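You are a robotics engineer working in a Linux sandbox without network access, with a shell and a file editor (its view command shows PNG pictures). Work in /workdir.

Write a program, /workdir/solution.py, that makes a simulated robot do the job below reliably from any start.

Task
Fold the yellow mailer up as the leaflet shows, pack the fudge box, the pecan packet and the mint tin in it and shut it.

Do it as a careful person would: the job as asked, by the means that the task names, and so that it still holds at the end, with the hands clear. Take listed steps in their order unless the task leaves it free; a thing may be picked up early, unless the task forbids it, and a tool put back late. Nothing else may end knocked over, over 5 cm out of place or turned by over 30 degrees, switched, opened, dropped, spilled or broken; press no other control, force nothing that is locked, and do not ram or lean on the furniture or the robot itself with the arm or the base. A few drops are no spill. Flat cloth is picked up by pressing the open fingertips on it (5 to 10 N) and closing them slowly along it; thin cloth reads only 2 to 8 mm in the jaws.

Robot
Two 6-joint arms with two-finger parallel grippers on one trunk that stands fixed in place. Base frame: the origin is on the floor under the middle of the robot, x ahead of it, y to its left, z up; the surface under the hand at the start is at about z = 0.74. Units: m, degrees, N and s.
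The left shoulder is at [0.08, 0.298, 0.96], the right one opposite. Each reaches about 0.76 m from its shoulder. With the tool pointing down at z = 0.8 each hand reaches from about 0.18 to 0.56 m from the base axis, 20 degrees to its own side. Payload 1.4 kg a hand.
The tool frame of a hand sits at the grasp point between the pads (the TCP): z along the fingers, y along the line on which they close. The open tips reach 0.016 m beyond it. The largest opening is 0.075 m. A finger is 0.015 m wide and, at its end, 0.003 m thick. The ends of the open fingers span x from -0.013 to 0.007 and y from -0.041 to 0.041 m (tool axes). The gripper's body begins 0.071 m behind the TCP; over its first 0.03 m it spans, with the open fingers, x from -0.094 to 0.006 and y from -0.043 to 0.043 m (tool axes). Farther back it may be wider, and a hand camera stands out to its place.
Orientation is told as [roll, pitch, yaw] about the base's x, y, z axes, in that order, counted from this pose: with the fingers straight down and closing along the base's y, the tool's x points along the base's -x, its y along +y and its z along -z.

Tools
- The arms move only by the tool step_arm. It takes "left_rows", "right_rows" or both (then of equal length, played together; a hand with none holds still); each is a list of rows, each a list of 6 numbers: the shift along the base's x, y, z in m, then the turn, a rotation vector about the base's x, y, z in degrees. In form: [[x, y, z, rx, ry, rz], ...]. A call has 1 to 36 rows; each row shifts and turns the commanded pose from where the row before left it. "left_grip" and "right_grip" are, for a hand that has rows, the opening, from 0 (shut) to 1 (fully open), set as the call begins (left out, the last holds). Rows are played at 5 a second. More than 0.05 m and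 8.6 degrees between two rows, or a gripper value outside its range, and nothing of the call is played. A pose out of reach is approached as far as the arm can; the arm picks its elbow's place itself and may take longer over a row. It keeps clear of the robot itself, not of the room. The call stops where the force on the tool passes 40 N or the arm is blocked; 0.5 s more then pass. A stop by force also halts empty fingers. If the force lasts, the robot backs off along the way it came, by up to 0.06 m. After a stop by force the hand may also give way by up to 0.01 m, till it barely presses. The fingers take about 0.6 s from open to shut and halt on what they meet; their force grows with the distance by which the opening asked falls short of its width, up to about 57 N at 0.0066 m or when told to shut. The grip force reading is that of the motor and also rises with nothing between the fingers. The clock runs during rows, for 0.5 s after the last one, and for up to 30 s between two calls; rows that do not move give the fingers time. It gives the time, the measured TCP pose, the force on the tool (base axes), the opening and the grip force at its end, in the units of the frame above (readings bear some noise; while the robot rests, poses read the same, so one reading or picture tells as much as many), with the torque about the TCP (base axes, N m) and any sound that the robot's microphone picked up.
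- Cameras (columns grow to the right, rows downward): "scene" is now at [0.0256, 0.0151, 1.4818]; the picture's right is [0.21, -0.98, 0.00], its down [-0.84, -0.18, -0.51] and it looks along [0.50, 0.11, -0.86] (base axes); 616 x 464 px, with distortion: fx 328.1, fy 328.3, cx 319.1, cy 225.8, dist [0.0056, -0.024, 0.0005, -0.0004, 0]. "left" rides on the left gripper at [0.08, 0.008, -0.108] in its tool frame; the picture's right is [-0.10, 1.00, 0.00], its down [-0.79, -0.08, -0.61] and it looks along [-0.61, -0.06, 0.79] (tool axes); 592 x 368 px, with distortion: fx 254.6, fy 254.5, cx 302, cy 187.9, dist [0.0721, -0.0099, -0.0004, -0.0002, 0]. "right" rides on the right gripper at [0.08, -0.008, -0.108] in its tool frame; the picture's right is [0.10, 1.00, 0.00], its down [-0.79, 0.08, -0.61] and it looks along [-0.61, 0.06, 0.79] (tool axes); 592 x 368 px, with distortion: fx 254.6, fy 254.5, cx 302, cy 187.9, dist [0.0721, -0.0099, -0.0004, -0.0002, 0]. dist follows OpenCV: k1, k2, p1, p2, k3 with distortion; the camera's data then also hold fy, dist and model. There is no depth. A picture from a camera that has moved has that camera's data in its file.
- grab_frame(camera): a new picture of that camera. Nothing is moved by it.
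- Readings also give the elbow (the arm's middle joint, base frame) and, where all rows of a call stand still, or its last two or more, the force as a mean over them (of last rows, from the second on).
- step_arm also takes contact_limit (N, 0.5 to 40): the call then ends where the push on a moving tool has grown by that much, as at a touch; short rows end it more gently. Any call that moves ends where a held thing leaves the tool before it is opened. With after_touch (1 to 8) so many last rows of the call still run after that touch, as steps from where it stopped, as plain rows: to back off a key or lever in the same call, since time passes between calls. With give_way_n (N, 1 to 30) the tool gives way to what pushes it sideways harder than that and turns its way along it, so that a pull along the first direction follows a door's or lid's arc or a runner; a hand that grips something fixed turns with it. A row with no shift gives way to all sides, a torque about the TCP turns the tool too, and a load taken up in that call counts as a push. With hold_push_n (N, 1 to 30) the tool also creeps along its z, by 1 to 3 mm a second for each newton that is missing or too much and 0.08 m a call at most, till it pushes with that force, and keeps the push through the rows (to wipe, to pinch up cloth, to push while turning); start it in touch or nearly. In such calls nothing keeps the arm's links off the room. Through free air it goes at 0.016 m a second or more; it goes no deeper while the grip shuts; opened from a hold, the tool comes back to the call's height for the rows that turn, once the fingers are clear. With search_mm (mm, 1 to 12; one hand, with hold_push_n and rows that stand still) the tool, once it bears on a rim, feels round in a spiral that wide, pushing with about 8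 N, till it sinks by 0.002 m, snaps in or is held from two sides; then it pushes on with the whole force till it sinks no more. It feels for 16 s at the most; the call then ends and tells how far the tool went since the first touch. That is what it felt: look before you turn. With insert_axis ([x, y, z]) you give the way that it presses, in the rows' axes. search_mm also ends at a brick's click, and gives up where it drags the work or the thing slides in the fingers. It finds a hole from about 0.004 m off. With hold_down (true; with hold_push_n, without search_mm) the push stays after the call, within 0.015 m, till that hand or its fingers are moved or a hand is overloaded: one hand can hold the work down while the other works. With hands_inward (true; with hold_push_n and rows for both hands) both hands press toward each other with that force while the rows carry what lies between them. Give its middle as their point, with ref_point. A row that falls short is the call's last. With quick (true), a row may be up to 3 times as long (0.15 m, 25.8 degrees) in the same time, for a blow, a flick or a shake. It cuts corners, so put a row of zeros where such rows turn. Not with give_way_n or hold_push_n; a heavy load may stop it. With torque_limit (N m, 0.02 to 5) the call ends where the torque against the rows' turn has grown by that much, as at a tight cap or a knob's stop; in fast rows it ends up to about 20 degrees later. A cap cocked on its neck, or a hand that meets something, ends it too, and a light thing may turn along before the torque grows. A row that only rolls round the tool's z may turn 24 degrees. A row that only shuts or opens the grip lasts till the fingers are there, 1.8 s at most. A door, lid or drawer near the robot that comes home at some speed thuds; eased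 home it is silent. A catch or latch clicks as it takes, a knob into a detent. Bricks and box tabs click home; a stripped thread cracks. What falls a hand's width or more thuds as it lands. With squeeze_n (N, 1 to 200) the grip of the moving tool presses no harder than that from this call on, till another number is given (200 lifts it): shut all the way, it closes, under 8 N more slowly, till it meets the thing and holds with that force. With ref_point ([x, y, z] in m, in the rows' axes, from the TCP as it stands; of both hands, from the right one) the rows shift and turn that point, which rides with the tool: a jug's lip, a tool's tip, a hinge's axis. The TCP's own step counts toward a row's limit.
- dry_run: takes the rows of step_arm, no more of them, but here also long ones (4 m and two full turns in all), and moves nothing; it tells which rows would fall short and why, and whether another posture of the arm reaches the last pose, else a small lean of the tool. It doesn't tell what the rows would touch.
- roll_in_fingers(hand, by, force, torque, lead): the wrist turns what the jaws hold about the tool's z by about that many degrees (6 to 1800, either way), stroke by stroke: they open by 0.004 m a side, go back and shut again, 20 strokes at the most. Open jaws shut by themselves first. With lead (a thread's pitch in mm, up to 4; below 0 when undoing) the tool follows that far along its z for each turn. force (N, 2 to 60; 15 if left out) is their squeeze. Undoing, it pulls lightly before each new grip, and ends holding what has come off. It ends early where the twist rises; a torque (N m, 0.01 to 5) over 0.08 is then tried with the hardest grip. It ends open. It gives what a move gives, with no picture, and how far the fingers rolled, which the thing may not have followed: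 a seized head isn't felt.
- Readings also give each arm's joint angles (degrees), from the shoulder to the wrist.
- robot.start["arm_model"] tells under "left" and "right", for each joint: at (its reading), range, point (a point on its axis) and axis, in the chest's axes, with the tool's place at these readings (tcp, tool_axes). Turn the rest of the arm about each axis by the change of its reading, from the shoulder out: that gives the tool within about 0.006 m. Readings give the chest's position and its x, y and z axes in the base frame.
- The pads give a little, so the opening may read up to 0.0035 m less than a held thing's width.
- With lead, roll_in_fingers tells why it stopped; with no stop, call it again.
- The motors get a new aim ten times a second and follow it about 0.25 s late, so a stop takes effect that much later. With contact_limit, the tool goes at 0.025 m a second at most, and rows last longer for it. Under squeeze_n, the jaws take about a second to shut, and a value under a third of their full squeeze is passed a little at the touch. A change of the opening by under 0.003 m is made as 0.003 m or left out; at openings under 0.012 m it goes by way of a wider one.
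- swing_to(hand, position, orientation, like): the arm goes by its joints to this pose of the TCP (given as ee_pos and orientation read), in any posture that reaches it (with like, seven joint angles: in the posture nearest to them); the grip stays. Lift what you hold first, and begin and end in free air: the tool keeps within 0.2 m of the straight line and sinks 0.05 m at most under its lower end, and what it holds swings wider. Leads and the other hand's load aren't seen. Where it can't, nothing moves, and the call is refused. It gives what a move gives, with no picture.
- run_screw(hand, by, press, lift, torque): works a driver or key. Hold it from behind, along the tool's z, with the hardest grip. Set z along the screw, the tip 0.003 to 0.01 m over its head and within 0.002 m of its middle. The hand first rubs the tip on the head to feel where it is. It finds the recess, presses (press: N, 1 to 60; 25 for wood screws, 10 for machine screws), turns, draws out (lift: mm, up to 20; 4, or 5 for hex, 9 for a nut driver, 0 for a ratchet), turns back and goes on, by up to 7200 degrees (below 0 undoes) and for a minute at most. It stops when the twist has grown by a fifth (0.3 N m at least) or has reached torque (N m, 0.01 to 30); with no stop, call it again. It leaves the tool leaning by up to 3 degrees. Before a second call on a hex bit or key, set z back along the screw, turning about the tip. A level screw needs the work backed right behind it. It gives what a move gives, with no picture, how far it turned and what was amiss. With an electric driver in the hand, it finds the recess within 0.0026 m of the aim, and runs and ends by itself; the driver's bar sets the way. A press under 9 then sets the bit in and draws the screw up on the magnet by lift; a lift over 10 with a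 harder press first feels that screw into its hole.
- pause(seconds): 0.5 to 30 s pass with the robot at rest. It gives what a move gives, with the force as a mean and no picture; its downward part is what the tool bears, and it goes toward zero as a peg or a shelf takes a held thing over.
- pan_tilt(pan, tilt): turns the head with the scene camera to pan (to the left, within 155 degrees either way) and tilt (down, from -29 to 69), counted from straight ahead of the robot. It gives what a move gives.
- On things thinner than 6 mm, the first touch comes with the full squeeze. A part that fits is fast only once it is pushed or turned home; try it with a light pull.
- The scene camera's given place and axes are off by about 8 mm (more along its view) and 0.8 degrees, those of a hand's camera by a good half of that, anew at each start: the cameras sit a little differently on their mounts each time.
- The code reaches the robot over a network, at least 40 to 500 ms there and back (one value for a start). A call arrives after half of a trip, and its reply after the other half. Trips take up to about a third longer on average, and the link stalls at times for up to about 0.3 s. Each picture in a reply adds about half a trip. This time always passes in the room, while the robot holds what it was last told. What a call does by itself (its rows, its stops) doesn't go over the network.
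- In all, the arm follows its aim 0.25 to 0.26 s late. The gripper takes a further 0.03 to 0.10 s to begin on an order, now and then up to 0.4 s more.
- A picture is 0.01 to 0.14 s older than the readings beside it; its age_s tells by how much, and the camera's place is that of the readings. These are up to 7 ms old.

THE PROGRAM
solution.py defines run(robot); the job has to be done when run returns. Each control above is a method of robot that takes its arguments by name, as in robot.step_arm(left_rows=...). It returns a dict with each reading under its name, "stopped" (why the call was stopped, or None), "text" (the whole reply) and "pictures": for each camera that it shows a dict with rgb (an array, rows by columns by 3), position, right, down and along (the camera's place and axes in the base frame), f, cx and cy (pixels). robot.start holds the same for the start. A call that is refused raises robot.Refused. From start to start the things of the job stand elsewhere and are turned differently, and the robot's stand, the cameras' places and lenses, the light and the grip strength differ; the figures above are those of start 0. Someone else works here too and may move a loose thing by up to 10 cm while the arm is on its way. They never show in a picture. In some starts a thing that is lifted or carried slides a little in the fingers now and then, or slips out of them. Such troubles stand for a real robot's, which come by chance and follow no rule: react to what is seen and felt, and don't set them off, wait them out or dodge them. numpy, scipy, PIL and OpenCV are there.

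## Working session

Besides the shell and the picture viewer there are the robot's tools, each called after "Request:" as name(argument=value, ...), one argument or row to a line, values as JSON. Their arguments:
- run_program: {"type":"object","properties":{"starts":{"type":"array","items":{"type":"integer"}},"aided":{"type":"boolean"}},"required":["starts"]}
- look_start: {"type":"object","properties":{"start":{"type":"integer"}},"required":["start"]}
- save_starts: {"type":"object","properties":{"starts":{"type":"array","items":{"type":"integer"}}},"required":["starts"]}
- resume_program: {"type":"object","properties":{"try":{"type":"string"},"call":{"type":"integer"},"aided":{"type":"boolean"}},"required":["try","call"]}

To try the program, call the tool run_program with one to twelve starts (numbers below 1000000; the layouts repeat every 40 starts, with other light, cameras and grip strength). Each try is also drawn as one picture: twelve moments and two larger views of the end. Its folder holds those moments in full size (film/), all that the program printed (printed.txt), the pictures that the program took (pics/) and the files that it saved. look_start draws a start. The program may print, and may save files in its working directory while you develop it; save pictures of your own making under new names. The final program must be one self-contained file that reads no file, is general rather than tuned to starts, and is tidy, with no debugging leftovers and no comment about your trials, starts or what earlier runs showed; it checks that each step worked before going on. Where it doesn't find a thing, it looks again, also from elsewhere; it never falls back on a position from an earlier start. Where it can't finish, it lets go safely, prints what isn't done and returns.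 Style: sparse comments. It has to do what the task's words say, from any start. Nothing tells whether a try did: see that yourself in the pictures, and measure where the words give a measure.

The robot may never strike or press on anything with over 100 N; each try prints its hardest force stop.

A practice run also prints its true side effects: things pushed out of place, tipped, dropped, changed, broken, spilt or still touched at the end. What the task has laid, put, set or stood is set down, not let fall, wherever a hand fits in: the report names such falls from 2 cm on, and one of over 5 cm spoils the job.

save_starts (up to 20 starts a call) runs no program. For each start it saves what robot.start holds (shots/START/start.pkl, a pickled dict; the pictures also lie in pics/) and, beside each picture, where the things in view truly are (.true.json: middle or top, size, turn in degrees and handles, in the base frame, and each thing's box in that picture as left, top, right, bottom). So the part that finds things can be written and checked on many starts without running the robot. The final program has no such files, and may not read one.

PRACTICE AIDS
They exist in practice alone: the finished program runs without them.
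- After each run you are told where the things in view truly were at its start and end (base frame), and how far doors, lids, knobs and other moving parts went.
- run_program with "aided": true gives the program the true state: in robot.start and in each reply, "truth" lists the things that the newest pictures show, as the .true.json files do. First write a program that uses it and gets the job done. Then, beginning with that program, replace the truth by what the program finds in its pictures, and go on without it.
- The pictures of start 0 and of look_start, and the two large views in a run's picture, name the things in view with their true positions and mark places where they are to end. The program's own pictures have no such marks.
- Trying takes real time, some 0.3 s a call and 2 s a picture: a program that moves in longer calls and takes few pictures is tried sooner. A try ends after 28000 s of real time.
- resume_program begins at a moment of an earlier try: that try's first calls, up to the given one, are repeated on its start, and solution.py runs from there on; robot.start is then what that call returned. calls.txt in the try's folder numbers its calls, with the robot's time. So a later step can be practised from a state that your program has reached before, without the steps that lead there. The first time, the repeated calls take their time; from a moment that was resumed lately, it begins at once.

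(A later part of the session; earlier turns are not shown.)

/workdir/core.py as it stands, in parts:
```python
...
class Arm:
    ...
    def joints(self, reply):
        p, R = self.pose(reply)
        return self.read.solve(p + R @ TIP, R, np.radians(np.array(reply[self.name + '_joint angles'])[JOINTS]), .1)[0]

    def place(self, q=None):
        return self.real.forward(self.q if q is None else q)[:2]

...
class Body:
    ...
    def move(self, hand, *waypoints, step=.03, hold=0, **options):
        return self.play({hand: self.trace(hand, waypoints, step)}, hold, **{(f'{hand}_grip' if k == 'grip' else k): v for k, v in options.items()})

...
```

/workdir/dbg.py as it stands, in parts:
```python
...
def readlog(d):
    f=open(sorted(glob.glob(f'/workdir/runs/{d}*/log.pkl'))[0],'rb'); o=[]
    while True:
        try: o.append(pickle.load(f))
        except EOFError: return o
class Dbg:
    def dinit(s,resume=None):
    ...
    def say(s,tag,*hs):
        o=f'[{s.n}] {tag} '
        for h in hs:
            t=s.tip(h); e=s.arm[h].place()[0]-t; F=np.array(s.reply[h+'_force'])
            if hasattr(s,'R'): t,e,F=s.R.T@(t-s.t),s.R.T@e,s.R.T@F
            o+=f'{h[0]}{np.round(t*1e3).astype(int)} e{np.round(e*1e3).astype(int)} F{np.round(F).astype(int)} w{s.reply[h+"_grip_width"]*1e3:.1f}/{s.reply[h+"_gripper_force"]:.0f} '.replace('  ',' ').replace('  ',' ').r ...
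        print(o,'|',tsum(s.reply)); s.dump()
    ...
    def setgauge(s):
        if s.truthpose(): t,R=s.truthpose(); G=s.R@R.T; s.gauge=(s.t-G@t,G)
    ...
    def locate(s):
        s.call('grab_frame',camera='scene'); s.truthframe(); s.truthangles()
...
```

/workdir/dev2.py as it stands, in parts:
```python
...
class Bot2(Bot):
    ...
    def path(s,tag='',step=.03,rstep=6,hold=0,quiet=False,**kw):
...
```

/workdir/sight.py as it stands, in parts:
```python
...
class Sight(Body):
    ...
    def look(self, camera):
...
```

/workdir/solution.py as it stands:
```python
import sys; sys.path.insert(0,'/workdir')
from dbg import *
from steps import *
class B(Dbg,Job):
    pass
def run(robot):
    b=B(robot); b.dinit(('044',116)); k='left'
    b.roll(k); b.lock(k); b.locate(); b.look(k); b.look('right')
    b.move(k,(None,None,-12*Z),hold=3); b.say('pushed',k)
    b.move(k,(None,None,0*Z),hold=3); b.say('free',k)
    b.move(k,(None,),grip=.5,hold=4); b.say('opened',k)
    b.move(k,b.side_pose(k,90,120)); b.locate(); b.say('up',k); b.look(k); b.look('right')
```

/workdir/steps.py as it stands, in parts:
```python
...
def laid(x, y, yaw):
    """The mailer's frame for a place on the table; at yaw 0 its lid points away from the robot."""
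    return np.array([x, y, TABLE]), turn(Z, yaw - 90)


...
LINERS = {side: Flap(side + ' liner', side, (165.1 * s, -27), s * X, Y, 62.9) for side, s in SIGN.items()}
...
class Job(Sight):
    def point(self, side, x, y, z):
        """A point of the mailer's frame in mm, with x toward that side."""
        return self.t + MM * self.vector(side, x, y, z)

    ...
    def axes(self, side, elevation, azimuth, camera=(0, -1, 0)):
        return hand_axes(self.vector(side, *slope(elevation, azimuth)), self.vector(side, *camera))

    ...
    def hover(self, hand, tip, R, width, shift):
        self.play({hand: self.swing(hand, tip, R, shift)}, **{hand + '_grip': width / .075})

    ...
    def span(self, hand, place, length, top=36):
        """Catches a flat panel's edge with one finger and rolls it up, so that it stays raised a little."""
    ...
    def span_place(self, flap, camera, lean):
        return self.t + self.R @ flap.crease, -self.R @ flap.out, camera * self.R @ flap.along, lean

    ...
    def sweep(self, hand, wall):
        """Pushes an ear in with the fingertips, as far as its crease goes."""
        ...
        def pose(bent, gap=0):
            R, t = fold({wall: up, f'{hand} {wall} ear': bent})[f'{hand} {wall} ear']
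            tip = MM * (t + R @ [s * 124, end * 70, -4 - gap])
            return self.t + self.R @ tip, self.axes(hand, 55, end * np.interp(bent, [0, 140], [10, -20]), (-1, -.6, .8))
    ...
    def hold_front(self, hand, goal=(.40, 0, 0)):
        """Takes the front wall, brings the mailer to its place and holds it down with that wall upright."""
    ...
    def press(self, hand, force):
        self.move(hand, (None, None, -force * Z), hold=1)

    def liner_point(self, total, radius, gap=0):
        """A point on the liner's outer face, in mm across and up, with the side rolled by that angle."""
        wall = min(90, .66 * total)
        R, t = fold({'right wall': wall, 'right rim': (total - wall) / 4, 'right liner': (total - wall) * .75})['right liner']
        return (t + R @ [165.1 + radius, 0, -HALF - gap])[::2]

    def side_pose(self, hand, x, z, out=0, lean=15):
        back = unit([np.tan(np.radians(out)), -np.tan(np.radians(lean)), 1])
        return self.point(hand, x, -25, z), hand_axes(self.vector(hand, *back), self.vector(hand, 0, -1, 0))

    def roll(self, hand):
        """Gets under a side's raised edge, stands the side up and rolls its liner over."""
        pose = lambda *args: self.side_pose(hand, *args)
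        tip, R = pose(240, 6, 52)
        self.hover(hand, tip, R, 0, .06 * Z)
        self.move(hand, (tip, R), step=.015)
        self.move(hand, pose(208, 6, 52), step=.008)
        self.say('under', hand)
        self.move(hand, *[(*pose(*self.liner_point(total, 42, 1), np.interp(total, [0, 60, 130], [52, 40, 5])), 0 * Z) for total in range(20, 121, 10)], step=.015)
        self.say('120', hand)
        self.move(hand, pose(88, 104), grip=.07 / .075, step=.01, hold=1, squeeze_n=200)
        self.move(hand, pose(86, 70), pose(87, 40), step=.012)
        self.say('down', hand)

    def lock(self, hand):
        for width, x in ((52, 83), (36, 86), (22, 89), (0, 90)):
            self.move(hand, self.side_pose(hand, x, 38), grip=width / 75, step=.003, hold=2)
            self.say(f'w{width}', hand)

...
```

Request:
resume_program(
  try="044_start0",
  call=116,
  aided=true,
)

```text
start 0: the program ran to its end; ended at 306 s after 20 calls; force stops 0; side effects: care box front is still touched; picture: runs/049_start0/film.png
truly, at the start (base frame, m): yellow mailer middle [0.4, 0.108, 0.741], turned -89.0 degrees; fudge box middle [0.301, 0.407, 0.749], turned -158.0 degrees; yellow mailer inside top [0.404, 0.108, 0.743], turned -89.0 degrees; pecan packet middle [0.553, 0.327, 0.748], turned -106.0 degrees; mint tin middle [0.438, -0.321, 0.748], turned 178.0 degrees; yellow mailer right front ear middle [0.317, -0.007, 0.741], turned to -0.0 degrees (shut 90.0, open 0.0); yellow mailer left front ear middle [0.313, 0.22, 0.741], turned to -0.0 degrees (shut 90.0, open 0.0); yellow mailer right outer wall middle [0.402, -0.018, 0.741], turned to -0.0 degrees (shut 90.0, open 0.0); yellow mailer front wall middle [0.314, 0.106, 0.741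], turned to 0.0 degrees (shut 90.0, open 0.0); yellow mailer right wall top middle [0.403, -0.054, 0.741], turned to 0.0 degrees (shut 90.0, open 0.0); yellow mailer left wall top middle [0.398, 0.27, 0.741], turned to 0.0 degrees (shut 90.0, open 0.0); yellow mailer right inner wall middle [0.403, -0.089, 0.741], turned to 0.0 degrees (shut 90.0, open 0.0); yellow mailer left inner wall middle [0.397, 0.305, 0.741], turned to 0.0 degrees (shut 90.0, open 0.0); yellow mailer left outer wall middle [0.398, 0.234, 0.741], turned to -0.0 degrees (shut 90.0, open 0.0); yellow mailer left back ear middle [0.483, 0.223, 0.741], turned to 0.0 degrees (shut 90.0, open 0.0); yellow mailer right back ear middle [0.487, -0.004, 0.741], turned to 0.0 degrees (shut 90.0, open 0.0)
truly, at the end (base frame, m): yellow mailer middle [0.394, -0.013, 0.742], turned -91.0 degrees; fudge box middle [0.301, 0.407, 0.749], turned -158.0 degrees; yellow mailer inside top [0.398, -0.013, 0.743], turned -91.0 degrees; pecan packet middle [0.553, 0.327, 0.748], turned -106.0 degrees; mint tin middle [0.397, -0.369, 0.748], turned 173.0 degrees; yellow mailer right front ear middle [0.336, -0.126, 0.772], turned to -1.2 degrees (shut 90.0, open 0.0); yellow mailer front wall middle [0.338, -0.012, 0.774], turned to 87.1 degrees (shut 90.0, open 0.0); yellow mailer right outer wall middle [0.392, -0.139, 0.742], turned to 0.3 degrees (shut 90.0, open 0.0); yellow mailer left front ear middle [0.339, 0.102, 0.773], turned to -1.0 degrees (shut 90.0, open 0.0); yellow mailer right wall top middle [0.391, -0.175, 0.742], turned to 0.9 degrees (shut 90.0, open 0.0); yellow mailer right back ear middle [0.461, -0.128, 0.769], turned to -3.0 degrees (shut 90.0, open 0.0); yellow mailer left lid wing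 middle [0.5, 0.091, 0.847], turned to 1.0 degrees (shut 90.0, open 0.0); yellow mailer left outer wall middle [0.395, 0.113, 0.742], turned to -0.2 degrees (shut 90.0, open 0.0); yellow mailer left back ear middle [0.463, 0.1, 0.77], turned to -0.7 degrees (shut 90.0, open 0.0); yellow mailer back wall middle [0.462, -0.014, 0.771], turned to 64.0 degrees (shut 90.0, open 0.0); yellow mailer right inner wall middle [0.391, -0.21, 0.743], turned to 0.2 degrees (shut 90.0, open 0.0)
truly, parts that move: yellow mailer right front ear turns from 90 (shut) to 0 (open) degrees: -0 at the start, -1.3 to -0 on the way, -1.2 at the end; yellow mailer left front ear turns from 90 (shut) to 0 (open) degrees: -0 at the start, -1.1 to -0 on the way, -1 at the end; yellow mailer right outer wall turns from 90 (shut) to 0 (open) degrees: -0 at the start, -0 to 0.4 on the way, 0.3 at the end; yellow mailer front wall turns from 90 (shut) to 0 (open) degrees: 0 at the start, 0 to 87.1 on the way, 87.1 at the end; yellow mailer right wall top turns from 90 (shut) to 0 (open) degrees: 0 at the start, 0 to 1 on the way, 0.9 at the end; yellow mailer left wall top turns from 90 (shut) to 0 (open) degrees: 0 at the start, -1.3 to 12.1 on the way, 12.1 at the end; yellow mailer right inner wall turns from 90 (shut) to 0 (open) degrees: 0 at the start, 0 to 0.2 on the way, 0.2 at the end; yellow mailer left inner wall turns from 90 (shut) to 0 (open) degrees: 0 at the start, 0 to 18.1 on the way, 16.1 at the end
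[119] under l[-210 -30 5] e[2 5 1] F[-3 0 0] w0.0/0  | M[0.395, -0.013, 0.742] y-91 t0 F=87 B=64 lfe=-1 rfe=-1 rbe=-3 lo=2 lt=2 li=18 
[120] 120 l[-81 -27 111] e[-6 2 -2] F[-1 -1 0] w0.0/0  | M[0.394, -0.013, 0.742] y-91 t0 F=87 B=64 lfe=-1 rfe=-1 rbe=-3 lt=12 lw=1 
[122] down l[-90 -30 40] e[3 5 0] F[-1 1 0] w69.8/0  | M[0.394, -0.013, 0.742] y-91 t0 F=87 B=64 lfe=-1 rfe=-1 rbe=-3 lt=12 li=16 
[123] w52 l[-83 -25 39] e[0 0 -1] F[-1 -1 0] w51.9/0  | M[0.394, -0.013, 0.742] y-91 t0 F=87 B=64 lfe=-1 rfe=-1 rbe=-3 lt=12 li=16 
[124] w36 l[-87 -27 37] e[1 2 1] F[1 0 0] w35.9/0  | M[0.394, -0.013, 0.742] y-91 t0 F=87 B=64 lfe=-1 rfe=-1 rbe=-3 lt=12 li=16 
[125] w22 l[-91 -26 36] e[2 1 2] F[1 2 0] w21.8/0  | M[0.394, -0.013, 0.742] y-91 t0 F=87 B=64 lfe=-1 rfe=-1 rbe=-3 lt=12 li=16 
[126] w0 l[-92 -27 36] e[2 2 2] F[1 1 -1] w0.0/44  | M[0.394, -0.013, 0.742] y-91 t0 F=87 B=64 lfe=-1 rfe=-1 rbe=-3 lt=12 li=16 
[130] pushed l[-102 -38 25] e[11 15 13] F[0 1 0] w0.0/44  | M[0.394, -0.013, 0.742] y-91 t0 F=87 B=64 lfe=-1 rfe=-1 rbe=-3 lt=12 li=16 
[131] free l[-99 -33 31] e[8 10 7] F[0 0 -2] w0.0/44  | M[0.394, -0.013, 0.742] y-91 t0 F=87 B=64 lfe=-1 rfe=-1 rbe=-3 lt=12 li=16 
[132] opened l[-99 -33 32] e[8 10 6] F[1 -1 -2] w37.8/0  | M[0.394, -0.013, 0.742] y-91 t0 F=87 B=64 lfe=-1 rfe=-1 rbe=-3 lt=12 li=16 
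[134] up l[-88 -20 124] e[-2 -5 -4] F[1 0 -1] w37.8/0  | M[0.394, -0.013, 0.742] y-91 t0 F=87 B=64 lfe=-1 rfe=-1 rbe=-3 lw=1
```

```bash
cd /workdir; python3 - <<'EOF'
s=open('steps.py').read()
a=s.index("        self.move(hand, pose(208, 6, 52), step=.008)"); b=s.index("        self.say('120', hand)")
s=s[:a]+'''        self.move(hand, pose(194, 7, 52), step=.008)
        self.say('under', hand)
        for totals in ((15, 25), (35, 45), (55, 65), range(80, 121, 10)):
            self.move(hand, *[pose(*self.liner_point(total, np.interp(total, [60, 120], [22, 40]), 1), np.interp(total, [0, 60, 130], [52, 45, 5])) for total in totals], step=.015)
            self.say(f'{totals}', hand)
'''+s[b:]
open('steps.py','w').write(s)
EOF
python3 fake.py | tail -1
```

```text
ok t 25.100000000000005
```

Request:
resume_program(
  try="044_start0",
  call=116,
  aided=true,
)

```text
start 0: the program ran to its end; ended at 307 s after 23 calls; force stops 0; side effects: care box front is still touched; picture: runs/050_start0/film.png
truly, at the start (base frame, m): yellow mailer middle [0.4, 0.108, 0.741], turned -89.0 degrees; fudge box middle [0.301, 0.407, 0.749], turned -158.0 degrees; yellow mailer inside top [0.404, 0.108, 0.743], turned -89.0 degrees; pecan packet middle [0.553, 0.327, 0.748], turned -106.0 degrees; mint tin middle [0.438, -0.321, 0.748], turned 178.0 degrees; yellow mailer right front ear middle [0.317, -0.007, 0.741], turned to -0.0 degrees (shut 90.0, open 0.0); yellow mailer left front ear middle [0.313, 0.22, 0.741], turned to -0.0 degrees (shut 90.0, open 0.0); yellow mailer right outer wall middle [0.402, -0.018, 0.741], turned to -0.0 degrees (shut 90.0, open 0.0); yellow mailer front wall middle [0.314, 0.106, 0.741], turned to 0.0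 degrees (shut 90.0, open 0.0); yellow mailer right wall top middle [0.403, -0.054, 0.741], turned to 0.0 degrees (shut 90.0, open 0.0); yellow mailer left wall top middle [0.398, 0.27, 0.741], turned to 0.0 degrees (shut 90.0, open 0.0); yellow mailer right inner wall middle [0.403, -0.089, 0.741], turned to 0.0 degrees (shut 90.0, open 0.0); yellow mailer left inner wall middle [0.397, 0.305, 0.741], turned to 0.0 degrees (shut 90.0, open 0.0); yellow mailer left outer wall middle [0.398, 0.234, 0.741], turned to -0.0 degrees (shut 90.0, open 0.0); yellow mailer left back ear middle [0.483, 0.223, 0.741], turned to 0.0 degrees (shut 90.0, open 0.0); yellow mailer right back ear middle [0.487, -0.004, 0.741], turned to 0.0 degrees (shut 90.0, open 0.0)
truly, at the end (base frame, m): yellow mailer middle [0.394, -0.013, 0.742], turned -91.0 degrees; fudge box middle [0.301, 0.407, 0.749], turned -158.0 degrees; yellow mailer inside top [0.398, -0.013, 0.744], turned -91.0 degrees; pecan packet middle [0.553, 0.327, 0.748], turned -106.0 degrees; mint tin middle [0.397, -0.369, 0.748], turned 173.0 degrees; yellow mailer right front ear middle [0.336, -0.126, 0.772], turned to -1.2 degrees (shut 90.0, open 0.0); yellow mailer front wall middle [0.338, -0.013, 0.774], turned to 87.2 degrees (shut 90.0, open 0.0); yellow mailer right outer wall middle [0.392, -0.139, 0.742], turned to 0.6 degrees (shut 90.0, open 0.0); yellow mailer left front ear middle [0.34, 0.101, 0.774], turned to -1.0 degrees (shut 90.0, open 0.0); yellow mailer right wall top middle [0.392, -0.175, 0.742], turned to 0.9 degrees (shut 90.0, open 0.0); yellow mailer right back ear middle [0.461, -0.128, 0.769], turned to -3.0 degrees (shut 90.0, open 0.0); yellow mailer left lid wing middle [0.501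, 0.091, 0.848], turned to 1.0 degrees (shut 90.0, open 0.0); yellow mailer left outer wall middle [0.396, 0.113, 0.743], turned to 0.2 degrees (shut 90.0, open 0.0); yellow mailer left back ear middle [0.463, 0.099, 0.771], turned to -0.7 degrees (shut 90.0, open 0.0); yellow mailer left inner wall middle [0.397, 0.175, 0.768], turned to 16.7 degrees (shut 90.0, open 0.0); yellow mailer back wall middle [0.462, -0.014, 0.771], turned to 64.0 degrees (shut 90.0, open 0.0)
truly, parts that move: yellow mailer right front ear turns from 90 (shut) to 0 (open) degrees: -0 at the start, -1.3 to -0 on the way, -1.2 at the end; yellow mailer left front ear turns from 90 (shut) to 0 (open) degrees: -0 at the start, -1.1 to -0 on the way, -1 at the end; yellow mailer right outer wall turns from 90 (shut) to 0 (open) degrees: -0 at the start, -0 to 0.7 on the way, 0.6 at the end; yellow mailer front wall turns from 90 (shut) to 0 (open) degrees: 0 at the start, 0 to 87.3 on the way, 87.2 at the end; yellow mailer right wall top turns from 90 (shut) to 0 (open) degrees: 0 at the start, 0 to 1 on the way, 0.9 at the end; yellow mailer left wall top turns from 90 (shut) to 0 (open) degrees: 0 at the start, -1.3 to 51.3 on the way, 25.5 at the end; yellow mailer right inner wall turns from 90 (shut) to 0 (open) degrees: 0 at the start, 0 to 0.2 on the way, 0.2 at the end; yellow mailer left inner wall turns from 90 (shut) to 0 (open) degrees: 0 at the start, 0 to 38.7 on the way, 16.7 at the end
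[119] under l[-195 -31 5] e[1 6 2] F[-2 1 -2] w0.0/0  | M[0.395, -0.013, 0.742] y-91 t0 F=87 B=64 lfe=-1 rfe=-1 rbe=-3 lo=2 lt=6 li=25 
[120] (15, 25) l[-185 -29 26] e[2 4 3] F[-2 1 -1] w0.0/0  | M[0.395, -0.013, 0.742] y-91 t0 F=87 B=64 lfe=-1 rfe=-1 rbe=-3 lo=2 lt=13 li=37 
[121] (35, 45) l[-180 -29 41] e[8 4 10] F[-2 3 -3] w0.0/0  | M[0.395, -0.013, 0.742] y-91 t1 F=87 B=64 lfe=-1 rfe=-1 rbe=-3 lo=2 lt=25 li=38 
[122] (55, 65) l[-162 -28 67] e[5 3 4] F[-3 2 -2] w0.0/0  | M[0.395, -0.013, 0.742] y-91 t1 F=87 B=64 lfe=-1 rfe=-1 rbe=-3 lo=2 lt=51 li=39 
[123] range(80, 121, 10) l[-84 -25 109] e[-4 0 -2] F[-1 -1 0] w0.0/0  | M[0.395, -0.013, 0.742] y-91 t1 F=87 lfe=-1 rfe=-1 rbe=-3 lt=26 li=17 lw=1 
[123] 120 l[-84 -25 109] e[-4 0 -2] F[-1 -1 0] w0.0/0  | M[0.395, -0.013, 0.742] y-91 t1 F=87 lfe=-1 rfe=-1 rbe=-3 lt=26 li=17 lw=1 
[125] down l[-90 -31 39] e[3 6 1] F[-1 0 1] w69.8/0  | M[0.395, -0.013, 0.742] y-91 t1 F=87 B=64 lfe=-1 rfe=-1 rbe=-3 lt=26 li=17 
[126] w52 l[-82 -25 39] e[-1 0 -1] F[-2 -1 1] w51.9/0  | M[0.395, -0.013, 0.742] y-91 t1 F=87 B=64 lfe=-1 rfe=-1 rbe=-3 lt=26 li=17 
[127] w36 l[-88 -28 37] e[2 3 1] F[1 2 -1] w35.9/0  | M[0.394, -0.013, 0.742] y-91 t0 F=87 B=64 lfe=-1 rfe=-1 rbe=-3 lt=26 li=17 
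[128] w22 l[-92 -28 35] e[3 3 3] F[1 1 -1] w21.8/0  | M[0.394, -0.013, 0.742] y-91 t0 F=87 B=64 lfe=-1 rfe=-1 rbe=-3 lt=26 li=17 
[129] w0 l[-92 -28 36] e[2 3 2] F[1 2 -1] w0.0/44  | M[0.394, -0.013, 0.742] y-91 t0 F=87 B=64 lfe=-1 rfe=-1 rbe=-3 lt=26 li=17 
[133] pushed l[-103 -38 26] e[12 15 12] F[0 1 2] w0.0/44  | M[0.394, -0.013, 0.742] y-91 t0 F=87 B=64 lfe=-1 rfe=-1 rbe=-3 lt=26 li=17 
[134] free l[-98 -32 32] e[7 9 6] F[1 0 -1] w0.0/43  | M[0.394, -0.013, 0.742] y-91 t0 F=87 B=64 lfe=-1 rfe=-1 rbe=-3 lt=26 li=17 
[135] opened l[-99 -31 32] e[8 8 6] F[0 1 -2] w37.8/0  | M[0.394, -0.013, 0.742] y-91 t0 F=87 B=64 lfe=-1 rfe=-1 rbe=-3 lt=26 li=17 
[137] up l[-86 -20 122] e[-4 -5 -2] F[0 0 -1] w37.8/0  | M[0.394, -0.013, 0.742] y-91 t0 F=87 B=64 lfe=-1 rfe=-1 rbe=-3 li=17 lw=1
```

```bash
cd /workdir; python3 - <<'EOF'
s=open('steps.py').read()
a=s.index("        for totals in ((15, 25)"); b=s.index("        self.say('120', hand)")
s=s[:a]+'''        self.move(hand, *[pose(*self.liner_point(total, np.interp(total, [60, 120], [26, 40]), 1), np.interp(total, [0, 60, 130], [52, 45, 5])) for total in range(20, 121, 10)], step=.015)
'''+s[b:]
open('steps.py','w').write(s)
EOF
cat > solution.py <<'EOF'
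import sys; sys.path.insert(0,'/workdir')
from dbg import *
from steps import *
class B(Dbg,Job):
    pass
def run(robot):
    b=B(robot); b.dinit(('023',25)); b.setgauge(); b.leaflet=.70; b.locate(); k='left'; h='right'
    b.span(k,b.span_place(LINERS[k],-1,8),LINERS[k].length); b.locate()
    tip,R=b.point(h,30,0,3),b.axes(h,55,0,(1,0,0))
    b.hover(h,tip,R,.075,.05*Z); b.move(h,(tip,R),(tip,R,-12*Z),step=.01); b.locate()
    b.roll(k); b.lock(k); b.locate(); b.look(k)
    b.move(k,(None,None,-12*Z),hold=3); b.say('pushed',k)
    b.move(k,(None,None,0*Z),hold=3); b.say('free',k)
    b.move(k,(None,),grip=.5,hold=4); b.say('opened',k)
    b.move(k,b.side_pose(k,90,120)); b.locate(); b.say('up',k); b.look(k)
EOF
python3 fake.py | tail -1
```

```text
ok t 52.300000000000004
```

Request:
resume_program(
  try="023_start0",
  call=25,
  aided=true,
)

```text
start 0: the program crashed; ended at 97 s after 19 calls; force stops 1, the hardest at 40 N; side effects: care box is still touched; picture: runs/051_start0/film.png
truly, at the start (base frame, m): yellow mailer middle [0.4, 0.108, 0.741], turned -89.0 degrees; fudge box middle [0.301, 0.407, 0.749], turned -158.0 degrees; yellow mailer inside top [0.404, 0.108, 0.743], turned -89.0 degrees; pecan packet middle [0.553, 0.327, 0.748], turned -106.0 degrees; mint tin middle [0.438, -0.321, 0.748], turned 178.0 degrees; yellow mailer right front ear middle [0.317, -0.007, 0.741], turned to -0.0 degrees (shut 90.0, open 0.0); yellow mailer left front ear middle [0.313, 0.22, 0.741], turned to -0.0 degrees (shut 90.0, open 0.0); yellow mailer right outer wall middle [0.402, -0.018, 0.741], turned to -0.0 degrees (shut 90.0, open 0.0); yellow mailer front wall middle [0.314, 0.106, 0.741], turned to 0.0 degrees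 (shut 90.0, open 0.0); yellow mailer right wall top middle [0.403, -0.054, 0.741], turned to 0.0 degrees (shut 90.0, open 0.0); yellow mailer left wall top middle [0.398, 0.27, 0.741], turned to 0.0 degrees (shut 90.0, open 0.0); yellow mailer right inner wall middle [0.403, -0.089, 0.741], turned to 0.0 degrees (shut 90.0, open 0.0); yellow mailer left inner wall middle [0.397, 0.305, 0.741], turned to 0.0 degrees (shut 90.0, open 0.0); yellow mailer left outer wall middle [0.398, 0.234, 0.741], turned to -0.0 degrees (shut 90.0, open 0.0); yellow mailer left back ear middle [0.483, 0.223, 0.741], turned to 0.0 degrees (shut 90.0, open 0.0); yellow mailer right back ear middle [0.487, -0.004, 0.741], turned to 0.0 degrees (shut 90.0, open 0.0)
truly, at the end (base frame, m): yellow mailer middle [0.397, 0.109, 0.741], turned -91.0 degrees; fudge box middle [0.301, 0.407, 0.749], turned -158.0 degrees; yellow mailer inside top [0.401, 0.109, 0.743], turned -91.0 degrees; pecan packet middle [0.553, 0.327, 0.748], turned -106.0 degrees; yellow mailer left inner wall middle [0.398, 0.304, 0.752], turned to 19.3 degrees (shut 90.0, open 0.0); yellow mailer left wall top middle [0.398, 0.271, 0.742], turned to -0.8 degrees (shut 90.0, open 0.0); yellow mailer right outer wall middle [0.395, -0.017, 0.742], turned to 0.0 degrees (shut 90.0, open 0.0); yellow mailer front wall middle [0.31, 0.11, 0.742], turned to 0.1 degrees (shut 90.0, open 0.0); yellow mailer back wall middle [0.483, 0.108, 0.741], turned to 0.0 degrees (shut 90.0, open 0.0); yellow mailer left outer wall middle [0.398, 0.235, 0.742], turned to 0.1 degrees (shut 90.0, open 0.0); yellow mailer right front ear middle [0.31, -0.004, 0.742], turned to 0.0 degrees (shut 90.0, open 0.0); yellow mailer right back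 ear middle [0.481, -0.006, 0.742], turned to 0.0 degrees (shut 90.0, open 0.0); yellow mailer right wall top middle [0.395, -0.053, 0.742], turned to 0.0 degrees (shut 90.0, open 0.0); yellow mailer left front ear middle [0.312, 0.223, 0.742], turned to 0.0 degrees (shut 90.0, open 0.0); yellow mailer right inner wall middle [0.395, -0.088, 0.742], turned to 0.0 degrees (shut 90.0, open 0.0); yellow mailer left back ear middle [0.483, 0.222, 0.742], turned to 0.0 degrees (shut 90.0, open 0.0)
truly, parts that move: yellow mailer right front ear turns from 90 (shut) to 0 (open) degrees: -0 at the start, -0 to -0 on the way, 0 at the end; yellow mailer left front ear turns from 90 (shut) to 0 (open) degrees: -0 at the start, -0 to -0 on the way, 0 at the end; yellow mailer right outer wall turns from 90 (shut) to 0 (open) degrees: -0 at the start, -0 to -0 on the way, 0 at the end; yellow mailer front wall turns from 90 (shut) to 0 (open) degrees: 0 at the start, 0 to 0.1 on the way, 0.1 at the end; yellow mailer right wall top turns from 90 (shut) to 0 (open) degrees: 0 at the start, 0 to 0 on the way, 0 at the end; yellow mailer left wall top turns from 90 (shut) to 0 (open) degrees: 0 at the start, -1.8 to 7.4 on the way, -0.8 at the end; yellow mailer right inner wall turns from 90 (shut) to 0 (open) degrees: 0 at the start, 0 to 0 on the way, 0 at the end; yellow mailer left inner wall turns from 90 (shut) to 0 (open) degrees: 0 at the start, -0.7 to 48.5 on the way, 19.3 at the end
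[30] caught l[-197 -31 4] e[4 4 -4] F[-1 -2 20] w72.5/6  | M[0.4, 0.108, 0.742] y-89 t0 
[31] rolled l[-188 -30 26] e[0 3 -3] F[-1 -2 15] w65.9/5  | M[0.4, 0.108, 0.742] y-89 t0 lt=7 li=32 
[34] caught l[-201 -32 4] e[7 5 -4] F[-3 -1 19] w64.0/6  | M[0.4, 0.11, 0.742] y-89 t0 lt=-2 li=10 
[35] rolled l[-191 -31 28] e[6 4 -7] F[-2 -2 16] w57.7/14  | M[0.396, 0.108, 0.742] y-90 t0 li=48 
[37] spanned l[-227 -30 91] e[2 0 -1] F[1 2 0] w74.9/0  | M[0.396, 0.108, 0.742] y-90 t0 li=19 
  <44> stops so far: 1, the hardest at 40 N stopped in row 6 (left hand): the force on the tool passed its limit at 40 N (the readings are from after the stop); the commanded pose is now the measured one
Traceback (most recent call last):
  File "solution.py", line 11, in run
    b.roll(k); b.lock(k); b.locate(); b.look(k)
    ~~~~~~^^^
  File "/workdir/steps.py", line 327, in roll
    self.move(hand, pose(194, 7, 52), step=.008)
    ~~~~~~~~~^^^^^^^^^^^^^^^^^^^^^^^^^^^^^^^^^^^
  File "/workdir/core.py", line 197, in move
    return self.play({hand: self.trace(hand, waypoints, step)}, hold, **{(f'{hand}_grip' if k == 'grip' else k): v for k, v in options.items()})
           ~~~~~~~~~^^^^^^^^^^^^^^^^^^^^^^^^^^^^^^^^^^^^^^^^^^^^^^^^^^^^^^^^^^^^^^^^^^^^^^^^^^^^^^^^^^^^^^^^^^^^^^^^^^^^^^^^^^^^^^^^^^^^^^^^^^^^
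  File "/workdir/core.py", line 237, in play
    raise Trouble(self.reply['stopped'] or 'a move fell short')
core.Trouble: stopped in row 6 (left hand): the force on the tool passed its limit at 40 N (the readings are from after the stop); the commanded pose is now the measured one
```

View /workdir/runs/051_start0/film.png

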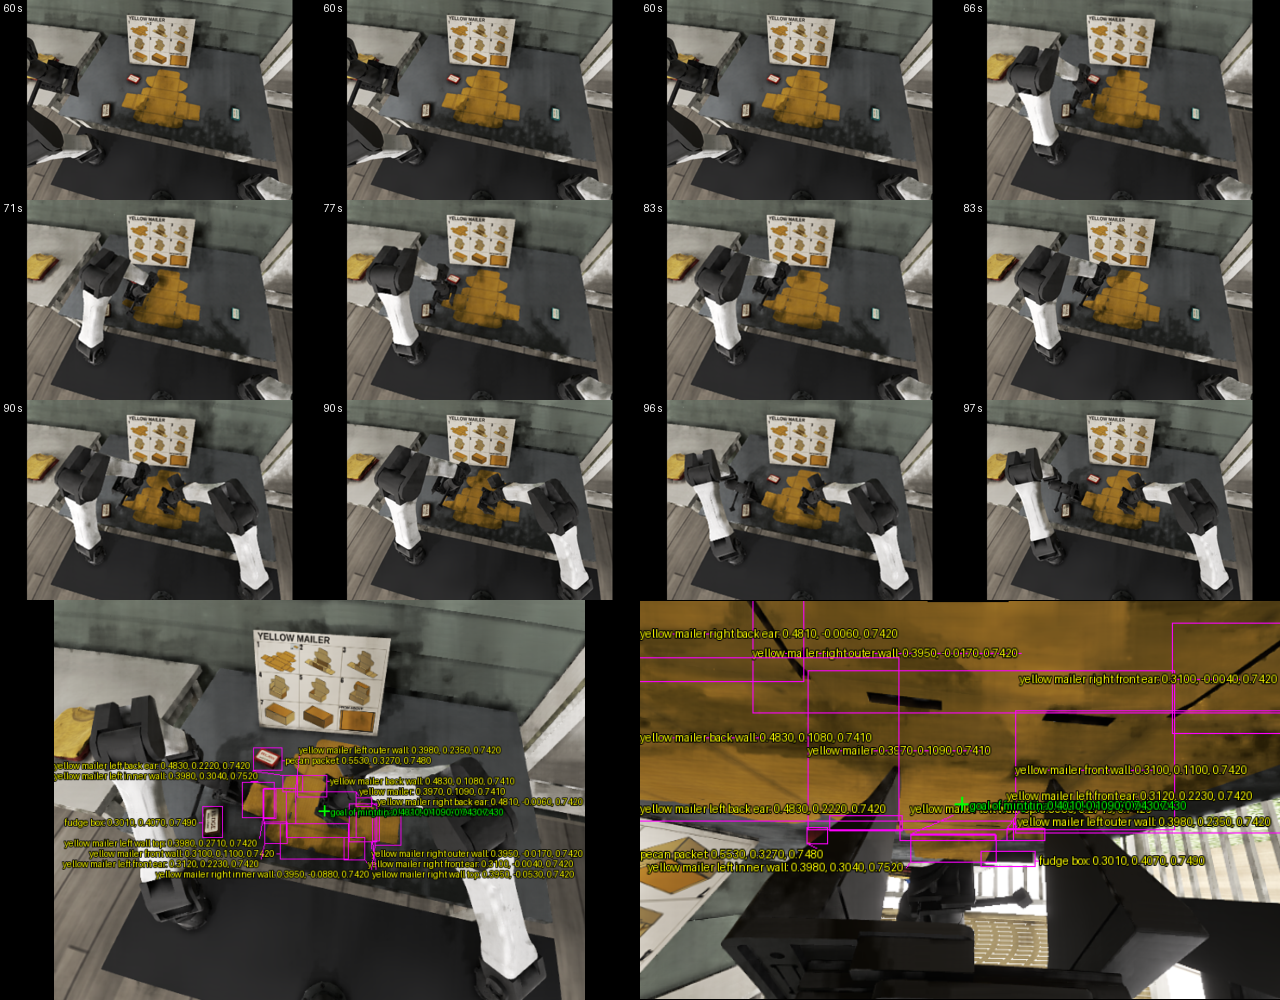

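```bash
cd /workdir; python3 - <<'EOF'
from dbg import *
from steps import *
L=readlog('051')
for e in L[-4:]:
    r=e['d']['reply']; a=e['d']['arm']['left']
    print(e['n'],r['left_ee_pos'],r['left_orientation'],r['left_force'],r['left_ft_torque'],r['left_joint angles'],r['left_grip_width'])
    tip,R=a.place(a.joints(r)); print('  tip',tip,'cam',tip+R@[.083,0,-.128],'body',[ (tip+R@[x,y,-.087]).round(3) for x in (-.094,.006) for y in (-.048,.048)])
EOF
```

```text
41 [0.3621, 0.3251, 0.8404] [38.9, -4.4, -5.5] [1.6, -1.0, 0.0] [-0.01, -0.03, 0.0] [14.2, 26.3, 0.0, 114.0, 42.3, 129.1, 11.1] 0.0749
  tip [0.3638 0.3452 0.8314] cam [0.2681 0.2691 0.9227] body [array([0.449, 0.248, 0.877]), array([0.448, 0.323, 0.937]), array([0.35 , 0.254, 0.868]), array([0.348, 0.328, 0.928])]
42 [0.3731, 0.3654, 0.8064] [-51.1, -5.7, 5.2] [-1.5, -1.5, 0.5] [0.05, 0.0, 0.01] [-30.5, 48.4, 0.0, 92.6, 62.8, 43.1, -38.5] 0.0238
  tip [0.3752 0.3638 0.8018] cam [0.2729 0.4499 0.8752] body [array([0.455, 0.411, 0.902]), array([0.453, 0.473, 0.829]), array([0.356, 0.398, 0.893]), array([0.355, 0.46 , 0.819])]
43 [0.3717, 0.3609, 0.7508] [-53.1, -5.4, 5.7] [-2.2, 1.1, 2.3] [0.0, 0.05, 0.01] [-30.6, 57.4, 0.0, 92.1, 56.0, 41.5, -39.3] 0.0
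  tip [0.3745 0.3598 0.7468] cam [0.2717 0.4479 0.8172] body [array([0.454, 0.411, 0.846]), array([0.452, 0.47 , 0.77 ]), array([0.355, 0.397, 0.837]), array([0.354, 0.456, 0.761])]
44 [0.3726, 0.3395, 0.7516] [-52.2, -6.2, 5.9] [-0.2, -0.4, -0.6] [-0.01, -0.01, 0.01] [-27.7, 53.8, 0.0, 98.4, 48.5, 40.7, -34.4] 0.0
  tip [0.3761 0.3386 0.7472] cam [0.2721 0.4249 0.8178] body [array([0.454, 0.389, 0.848]), array([0.453, 0.449, 0.773]), array([0.356, 0.374, 0.838]), array([0.355, 0.434, 0.763])]
```

```bash
cd /workdir; sed -i 's/pose(240, 6, 52)/pose(240, 6, 48)/; s/pose(194, 7, 52)/pose(194, 7, 48)/; s/\[52, 45, 5\]/[48, 42, 5]/' steps.py
cat > solution.py <<'EOF'
import sys; sys.path.insert(0,'/workdir')
from dbg import *
from steps import *
class B(Dbg,Job):
    pass
def run(robot):
    b=B(robot); b.dinit(('051',41)); k='left'; h='right'
    b.move(h,(None,None,-4*Z)); tip,R=b.arm[h].place(); b.move(h,(tip-.11*Y,R,-4*Z-2*Y),step=.015); b.press(h,12); b.locate()
    b.roll(k); b.lock(k); b.locate(); b.look(k)
    b.move(k,(None,None,-12*Z),hold=3); b.say('pushed',k)
    b.move(k,(None,None,0*Z),hold=3); b.say('free',k)
    b.move(k,(None,),grip=.5,hold=4); b.say('opened',k)
    b.move(k,b.side_pose(k,90,120)); b.locate(); b.say('up',k); b.look(k)
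EOF
python3 fake.py | tail -1
```

```text
ok t 27.900000000000006
```

Request:
resume_program(
  try="051_start0",
  call=41,
  aided=true,
)

```text
start 0: the program crashed; ended at 102 s after 7 calls; force stops 1, the hardest at 40 N; side effects: care box is still touched; picture: runs/052_start0/film.png
truly, at the start (base frame, m): yellow mailer middle [0.4, 0.108, 0.741], turned -89.0 degrees; fudge box middle [0.301, 0.407, 0.749], turned -158.0 degrees; yellow mailer inside top [0.404, 0.108, 0.743], turned -89.0 degrees; pecan packet middle [0.553, 0.327, 0.748], turned -106.0 degrees; mint tin middle [0.438, -0.321, 0.748], turned 178.0 degrees; yellow mailer right front ear middle [0.317, -0.007, 0.741], turned to -0.0 degrees (shut 90.0, open 0.0); yellow mailer left front ear middle [0.313, 0.22, 0.741], turned to -0.0 degrees (shut 90.0, open 0.0); yellow mailer right outer wall middle [0.402, -0.018, 0.741], turned to -0.0 degrees (shut 90.0, open 0.0); yellow mailer front wall middle [0.314, 0.106, 0.741], turned to 0.0 degrees (shut 90.0, open 0.0); yellow mailer right wall top middle [0.403, -0.054, 0.741], turned to 0.0 degrees (shut 90.0, open 0.0); yellow mailer left wall top middle [0.398, 0.27, 0.741], turned to 0.0 degrees (shut 90.0, open 0.0); yellow mailer right inner wall middle [0.403, -0.089, 0.741], turned to 0.0 degrees (shut 90.0, open 0.0); yellow mailer left inner wall middle [0.397, 0.305, 0.741], turned to 0.0 degrees (shut 90.0, open 0.0); yellow mailer left outer wall middle [0.398, 0.234, 0.741], turned to -0.0 degrees (shut 90.0, open 0.0); yellow mailer left back ear middle [0.483, 0.223, 0.741], turned to 0.0 degrees (shut 90.0, open 0.0); yellow mailer right back ear middle [0.487, -0.004, 0.741], turned to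 0.0 degrees (shut 90.0, open 0.0)
truly, at the end (base frame, m): yellow mailer middle [0.391, 0.051, 0.741], turned -86.0 degrees; fudge box middle [0.301, 0.407, 0.749], turned -158.0 degrees; yellow mailer inside top [0.395, 0.051, 0.743], turned -86.0 degrees; pecan packet middle [0.553, 0.327, 0.748], turned -106.0 degrees; mint tin middle [0.438, -0.321, 0.748], turned 178.0 degrees; yellow mailer right outer wall middle [0.401, -0.075, 0.742], turned to 0.0 degrees (shut 90.0, open 0.0); yellow mailer left inner wall middle [0.377, 0.246, 0.752], turned to 18.9 degrees (shut 90.0, open 0.0); yellow mailer right wall top middle [0.403, -0.11, 0.742], turned to 0.0 degrees (shut 90.0, open 0.0); yellow mailer left wall top middle [0.379, 0.213, 0.742], turned to -0.6 degrees (shut 90.0, open 0.0); yellow mailer right back ear middle [0.485, -0.056, 0.742], turned to 0.1 degrees (shut 90.0, open 0.0); yellow mailer right front ear middle [0.315, -0.069, 0.742], turned to 0.1 degrees (shut 90.0, open 0.0); yellow mailer right inner wall middle [0.406, -0.145, 0.742], turned to -0.0 degrees (shut 90.0, open 0.0); yellow mailer left outer wall middle [0.382, 0.177, 0.742], turned to 0.1 degrees (shut 90.0, open 0.0); yellow mailer back wall middle [0.478, 0.058, 0.742], turned to -0.0 degrees (shut 90.0, open 0.0); yellow mailer front wall middle [0.305, 0.045, 0.742], turned to 0.2 degrees (shut 90.0, open 0.0); yellow mailer left front ear middle [0.298, 0.158, 0.742], turned to 0.3 degrees (shut 90.0, open 0.0)
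truly, parts that move: yellow mailer right front ear turns from 90 (shut) to 0 (open) degrees: -0 at the start, -0 to 0.1 on the way, 0.1 at the end; yellow mailer left front ear turns from 90 (shut) to 0 (open) degrees: -0 at the start, -0 to 0.3 on the way, 0.3 at the end; yellow mailer right outer wall turns from 90 (shut) to 0 (open) degrees: -0 at the start, -0 to -0 on the way, 0 at the end; yellow mailer front wall turns from 90 (shut) to 0 (open) degrees: 0 at the start, 0 to 0.2 on the way, 0.2 at the end; yellow mailer right wall top turns from 90 (shut) to 0 (open) degrees: 0 at the start, 0 to 0 on the way, 0 at the end; yellow mailer left wall top turns from 90 (shut) to 0 (open) degrees: 0 at the start, -1.8 to 7.4 on the way, -0.6 at the end; yellow mailer right inner wall turns from 90 (shut) to 0 (open) degrees: 0 at the start, 0 to 0 on the way, -0 at the end; yellow mailer left inner wall turns from 90 (shut) to 0 (open) degrees: 0 at the start, -0.7 to 48.5 on the way, 18.9 at the end
  <48> stops so far: 1, the hardest at 40 N stopped in row 4 (left hand): the force on the tool passed its limit at 40 N (the readings are from after the stop); the commanded pose is now the measured one
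Traceback (most recent call last):
  File "solution.py", line 9, in run
    b.roll(k); b.lock(k); b.locate(); b.look(k)
    ~~~~~~^^^
  File "/workdir/steps.py", line 327, in roll
    self.move(hand, pose(194, 7, 48), step=.008)
    ~~~~~~~~~^^^^^^^^^^^^^^^^^^^^^^^^^^^^^^^^^^^
  File "/workdir/core.py", line 197, in move
    return self.play({hand: self.trace(hand, waypoints, step)}, hold, **{(f'{hand}_grip' if k == 'grip' else k): v for k, v in options.items()})
           ~~~~~~~~~^^^^^^^^^^^^^^^^^^^^^^^^^^^^^^^^^^^^^^^^^^^^^^^^^^^^^^^^^^^^^^^^^^^^^^^^^^^^^^^^^^^^^^^^^^^^^^^^^^^^^^^^^^^^^^^^^^^^^^^^^^^^
  File "/workdir/core.py", line 237, in play
    raise Trouble(self.reply['stopped'] or 'a move fell short')
core.Trouble: stopped in row 4 (left hand): the force on the tool passed its limit at 40 N (the readings are from after the stop); the commanded pose is now the measured one
```

```bash
cd /workdir; sed -i 's/pose(194, 7, 48)/pose(216, 6, 48)/; s/np.interp(total, \[60, 120\], \[26, 40\])/np.interp(total, [20, 50, 120], [38, 30, 40])/' steps.py; python3 fake.py | tail -1
```

```text
ok t 26.900000000000006
```

Request:
resume_program(
  try="051_start0",
  call=41,
  aided=true,
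)

```text
start 0: the program ran to its end; ended at 121 s after 22 calls; force stops 0; side effects: care box is still touched; care box left inner is still touched; picture: runs/053_start0/film.png
truly, at the start (base frame, m): yellow mailer middle [0.4, 0.108, 0.741], turned -89.0 degrees; fudge box middle [0.301, 0.407, 0.749], turned -158.0 degrees; yellow mailer inside top [0.404, 0.108, 0.743], turned -89.0 degrees; pecan packet middle [0.553, 0.327, 0.748], turned -106.0 degrees; mint tin middle [0.438, -0.321, 0.748], turned 178.0 degrees; yellow mailer right front ear middle [0.317, -0.007, 0.741], turned to -0.0 degrees (shut 90.0, open 0.0); yellow mailer left front ear middle [0.313, 0.22, 0.741], turned to -0.0 degrees (shut 90.0, open 0.0); yellow mailer right outer wall middle [0.402, -0.018, 0.741], turned to -0.0 degrees (shut 90.0, open 0.0); yellow mailer front wall middle [0.314, 0.106, 0.741], turned to 0.0 degrees (shut 90.0, open 0.0); yellow mailer right wall top middle [0.403, -0.054, 0.741], turned to 0.0 degrees (shut 90.0, open 0.0); yellow mailer left wall top middle [0.398, 0.27, 0.741], turned to 0.0 degrees (shut 90.0, open 0.0); yellow mailer right inner wall middle [0.403, -0.089, 0.741], turned to 0.0 degrees (shut 90.0, open 0.0); yellow mailer left inner wall middle [0.397, 0.305, 0.741], turned to 0.0 degrees (shut 90.0, open 0.0); yellow mailer left outer wall middle [0.398, 0.234, 0.741], turned to -0.0 degrees (shut 90.0, open 0.0); yellow mailer left back ear middle [0.483, 0.223, 0.741], turned to 0.0 degrees (shut 90.0, open 0.0); yellow mailer right back ear middle [0.487, -0.004, 0.741], turned to 0.0 degrees (shut 90.0, open 0.0)
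truly, at the end (base frame, m): yellow mailer middle [0.391, 0.051, 0.741], turned -86.0 degrees; fudge box middle [0.301, 0.407, 0.749], turned -158.0 degrees; yellow mailer inside top [0.395, 0.051, 0.743], turned -86.0 degrees; pecan packet middle [0.553, 0.327, 0.748], turned -106.0 degrees; mint tin middle [0.438, -0.321, 0.748], turned 178.0 degrees; yellow mailer left inner wall middle [0.385, 0.126, 0.842], turned to 20.3 degrees (shut 90.0, open 0.0); yellow mailer right outer wall middle [0.401, -0.075, 0.742], turned to 0.1 degrees (shut 90.0, open 0.0); yellow mailer left wall top middle [0.384, 0.139, 0.81], turned to 1.0 degrees (shut 90.0, open 0.0); yellow mailer right wall top middle [0.403, -0.111, 0.742], turned to 0.0 degrees (shut 90.0, open 0.0); yellow mailer right back ear middle [0.484, -0.056, 0.742], turned to 0.1 degrees (shut 90.0, open 0.0); yellow mailer right front ear middle [0.315, -0.069, 0.742], turned to 0.1 degrees (shut 90.0, open 0.0); yellow mailer left outer wall middle [0.384, 0.142, 0.774], turned to 93.5 degrees (shut 90.0, open 0.0); yellow mailer right inner wall middle [0.406, -0.146, 0.742], turned to -0.0 degrees (shut 90.0, open 0.0); yellow mailer back wall middle [0.477, 0.057, 0.742], turned to -0.0 degrees (shut 90.0, open 0.0); yellow mailer front wall middle [0.305, 0.044, 0.741], turned to 0.0 degrees (shut 90.0, open 0.0); yellow mailer left front ear middle [0.297, 0.158, 0.742], turned to 0.3 degrees (shut 90.0, open 0.0)
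truly, parts that move: yellow mailer right front ear turns from 90 (shut) to 0 (open) degrees: -0 at the start, -0 to 0.1 on the way, 0.1 at the end; yellow mailer left front ear turns from 90 (shut) to 0 (open) degrees: -0 at the start, -0 to 0.3 on the way, 0.3 at the end; yellow mailer right outer wall turns from 90 (shut) to 0 (open) degrees: -0 at the start, -0 to 0.1 on the way, 0.1 at the end; yellow mailer front wall turns from 90 (shut) to 0 (open) degrees: 0 at the start, 0 to 0.2 on the way, 0 at the end; yellow mailer right wall top turns from 90 (shut) to 0 (open) degrees: 0 at the start, 0 to 0 on the way, 0 at the end; yellow mailer left wall top turns from 90 (shut) to 0 (open) degrees: 0 at the start, -0.8 to 6.9 on the way, 1 at the end; yellow mailer right inner wall turns from 90 (shut) to 0 (open) degrees: 0 at the start, 0 to 0 on the way, -0 at the end; yellow mailer left inner wall turns from 90 (shut) to 0 (open) degrees: 0 at the start, 0 to 32.2 on the way, 20.3 at the end
[48] under l[-218 -28 5] e[2 3 1] F[-1 0 0] w0.0/0  | M[0.391, 0.051, 0.741] y-86 t0 li=19 
[49] 120 l[-84 -26 107] e[-4 1 0] F[-1 -1 0] w0.0/0  | M[0.391, 0.051, 0.741] y-86 t0 lo=84 lt=7 li=32 
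[51] down l[-76 -20 48] e[-11 -5 -8] F[1 0 8] w70.2/0  | M[0.391, 0.051, 0.741] y-86 t0 lo=142 lt=4 li=22 
[52] w52 l[-72 -19 46] e[-11 -6 -8] F[-2 -3 7] w52.3/0  | M[0.391, 0.051, 0.741] y-86 t0 lo=141 lt=2 li=21 
[53] w36 l[-83 -21 41] e[-3 -4 -3] F[0 0 0] w36.3/0  | M[0.391, 0.051, 0.741] y-86 t0 lo=134 li=20 
[54] w22 l[-89 -24 39] e[0 -1 -1] F[0 1 1] w22.2/0  | M[0.391, 0.051, 0.741] y-86 t0 lo=124 li=20 
[55] w0 l[-90 -24 38] e[0 -1 0] F[0 1 0] w0.0/41  | M[0.391, 0.051, 0.741] y-86 t0 lo=104 li=20 
[58] pushed l[-101 -42 26] e[11 17 12] F[0 0 1] w0.0/42  | M[0.391, 0.051, 0.741] y-86 t0 lo=100 lt=1 li=21 
[59] free l[-96 -33 31] e[6 8 7] F[0 0 -1] w0.0/42  | M[0.391, 0.051, 0.741] y-86 t0 lo=101 lt=1 li=21 
[60] opened l[-99 -33 32] e[9 8 6] F[0 1 0] w37.8/0  | M[0.391, 0.051, 0.741] y-86 t0 lo=124 lt=1 li=21 
[62] up l[-89 -18 121] e[-1 -7 -1] F[0 0 -1] w37.8/0  | M[0.391, 0.051, 0.741] y-86 t0 lo=94 lt=1 li=20
```

```bash
cd /workdir; cat > solution.py <<'EOF'
import sys; sys.path.insert(0,'/workdir')
from dbg import *
from steps import *
class B(Dbg,Job):
    pass
def run(robot):
    b=B(robot); b.dinit(('042',69)); k='left'; h='right'
    if b.fake: b.t,b.R=laid(.4,0,-20)
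    b.hold_front(h)
    b.span(k,b.span_place(LINERS[k],-1,8),LINERS[k].length); b.locate()
    b.sweep(k,'front'); b.locate(); b.say('')
    b.roll(k); b.lock(k); b.locate(); b.look(k)
    b.move(k,(None,None,-12*Z),hold=3); b.say('pushed',k)
    b.move(k,(None,None,0*Z),hold=3); b.say('free',k)
    b.move(k,(None,),grip=.5,hold=4); b.say('opened',k)
    b.move(k,b.side_pose(k,90,120)); b.locate(); b.say('up',k); b.look(k)
EOF
python3 fake.py | tail -1
```

```text
ok t 65.69999999999999
```

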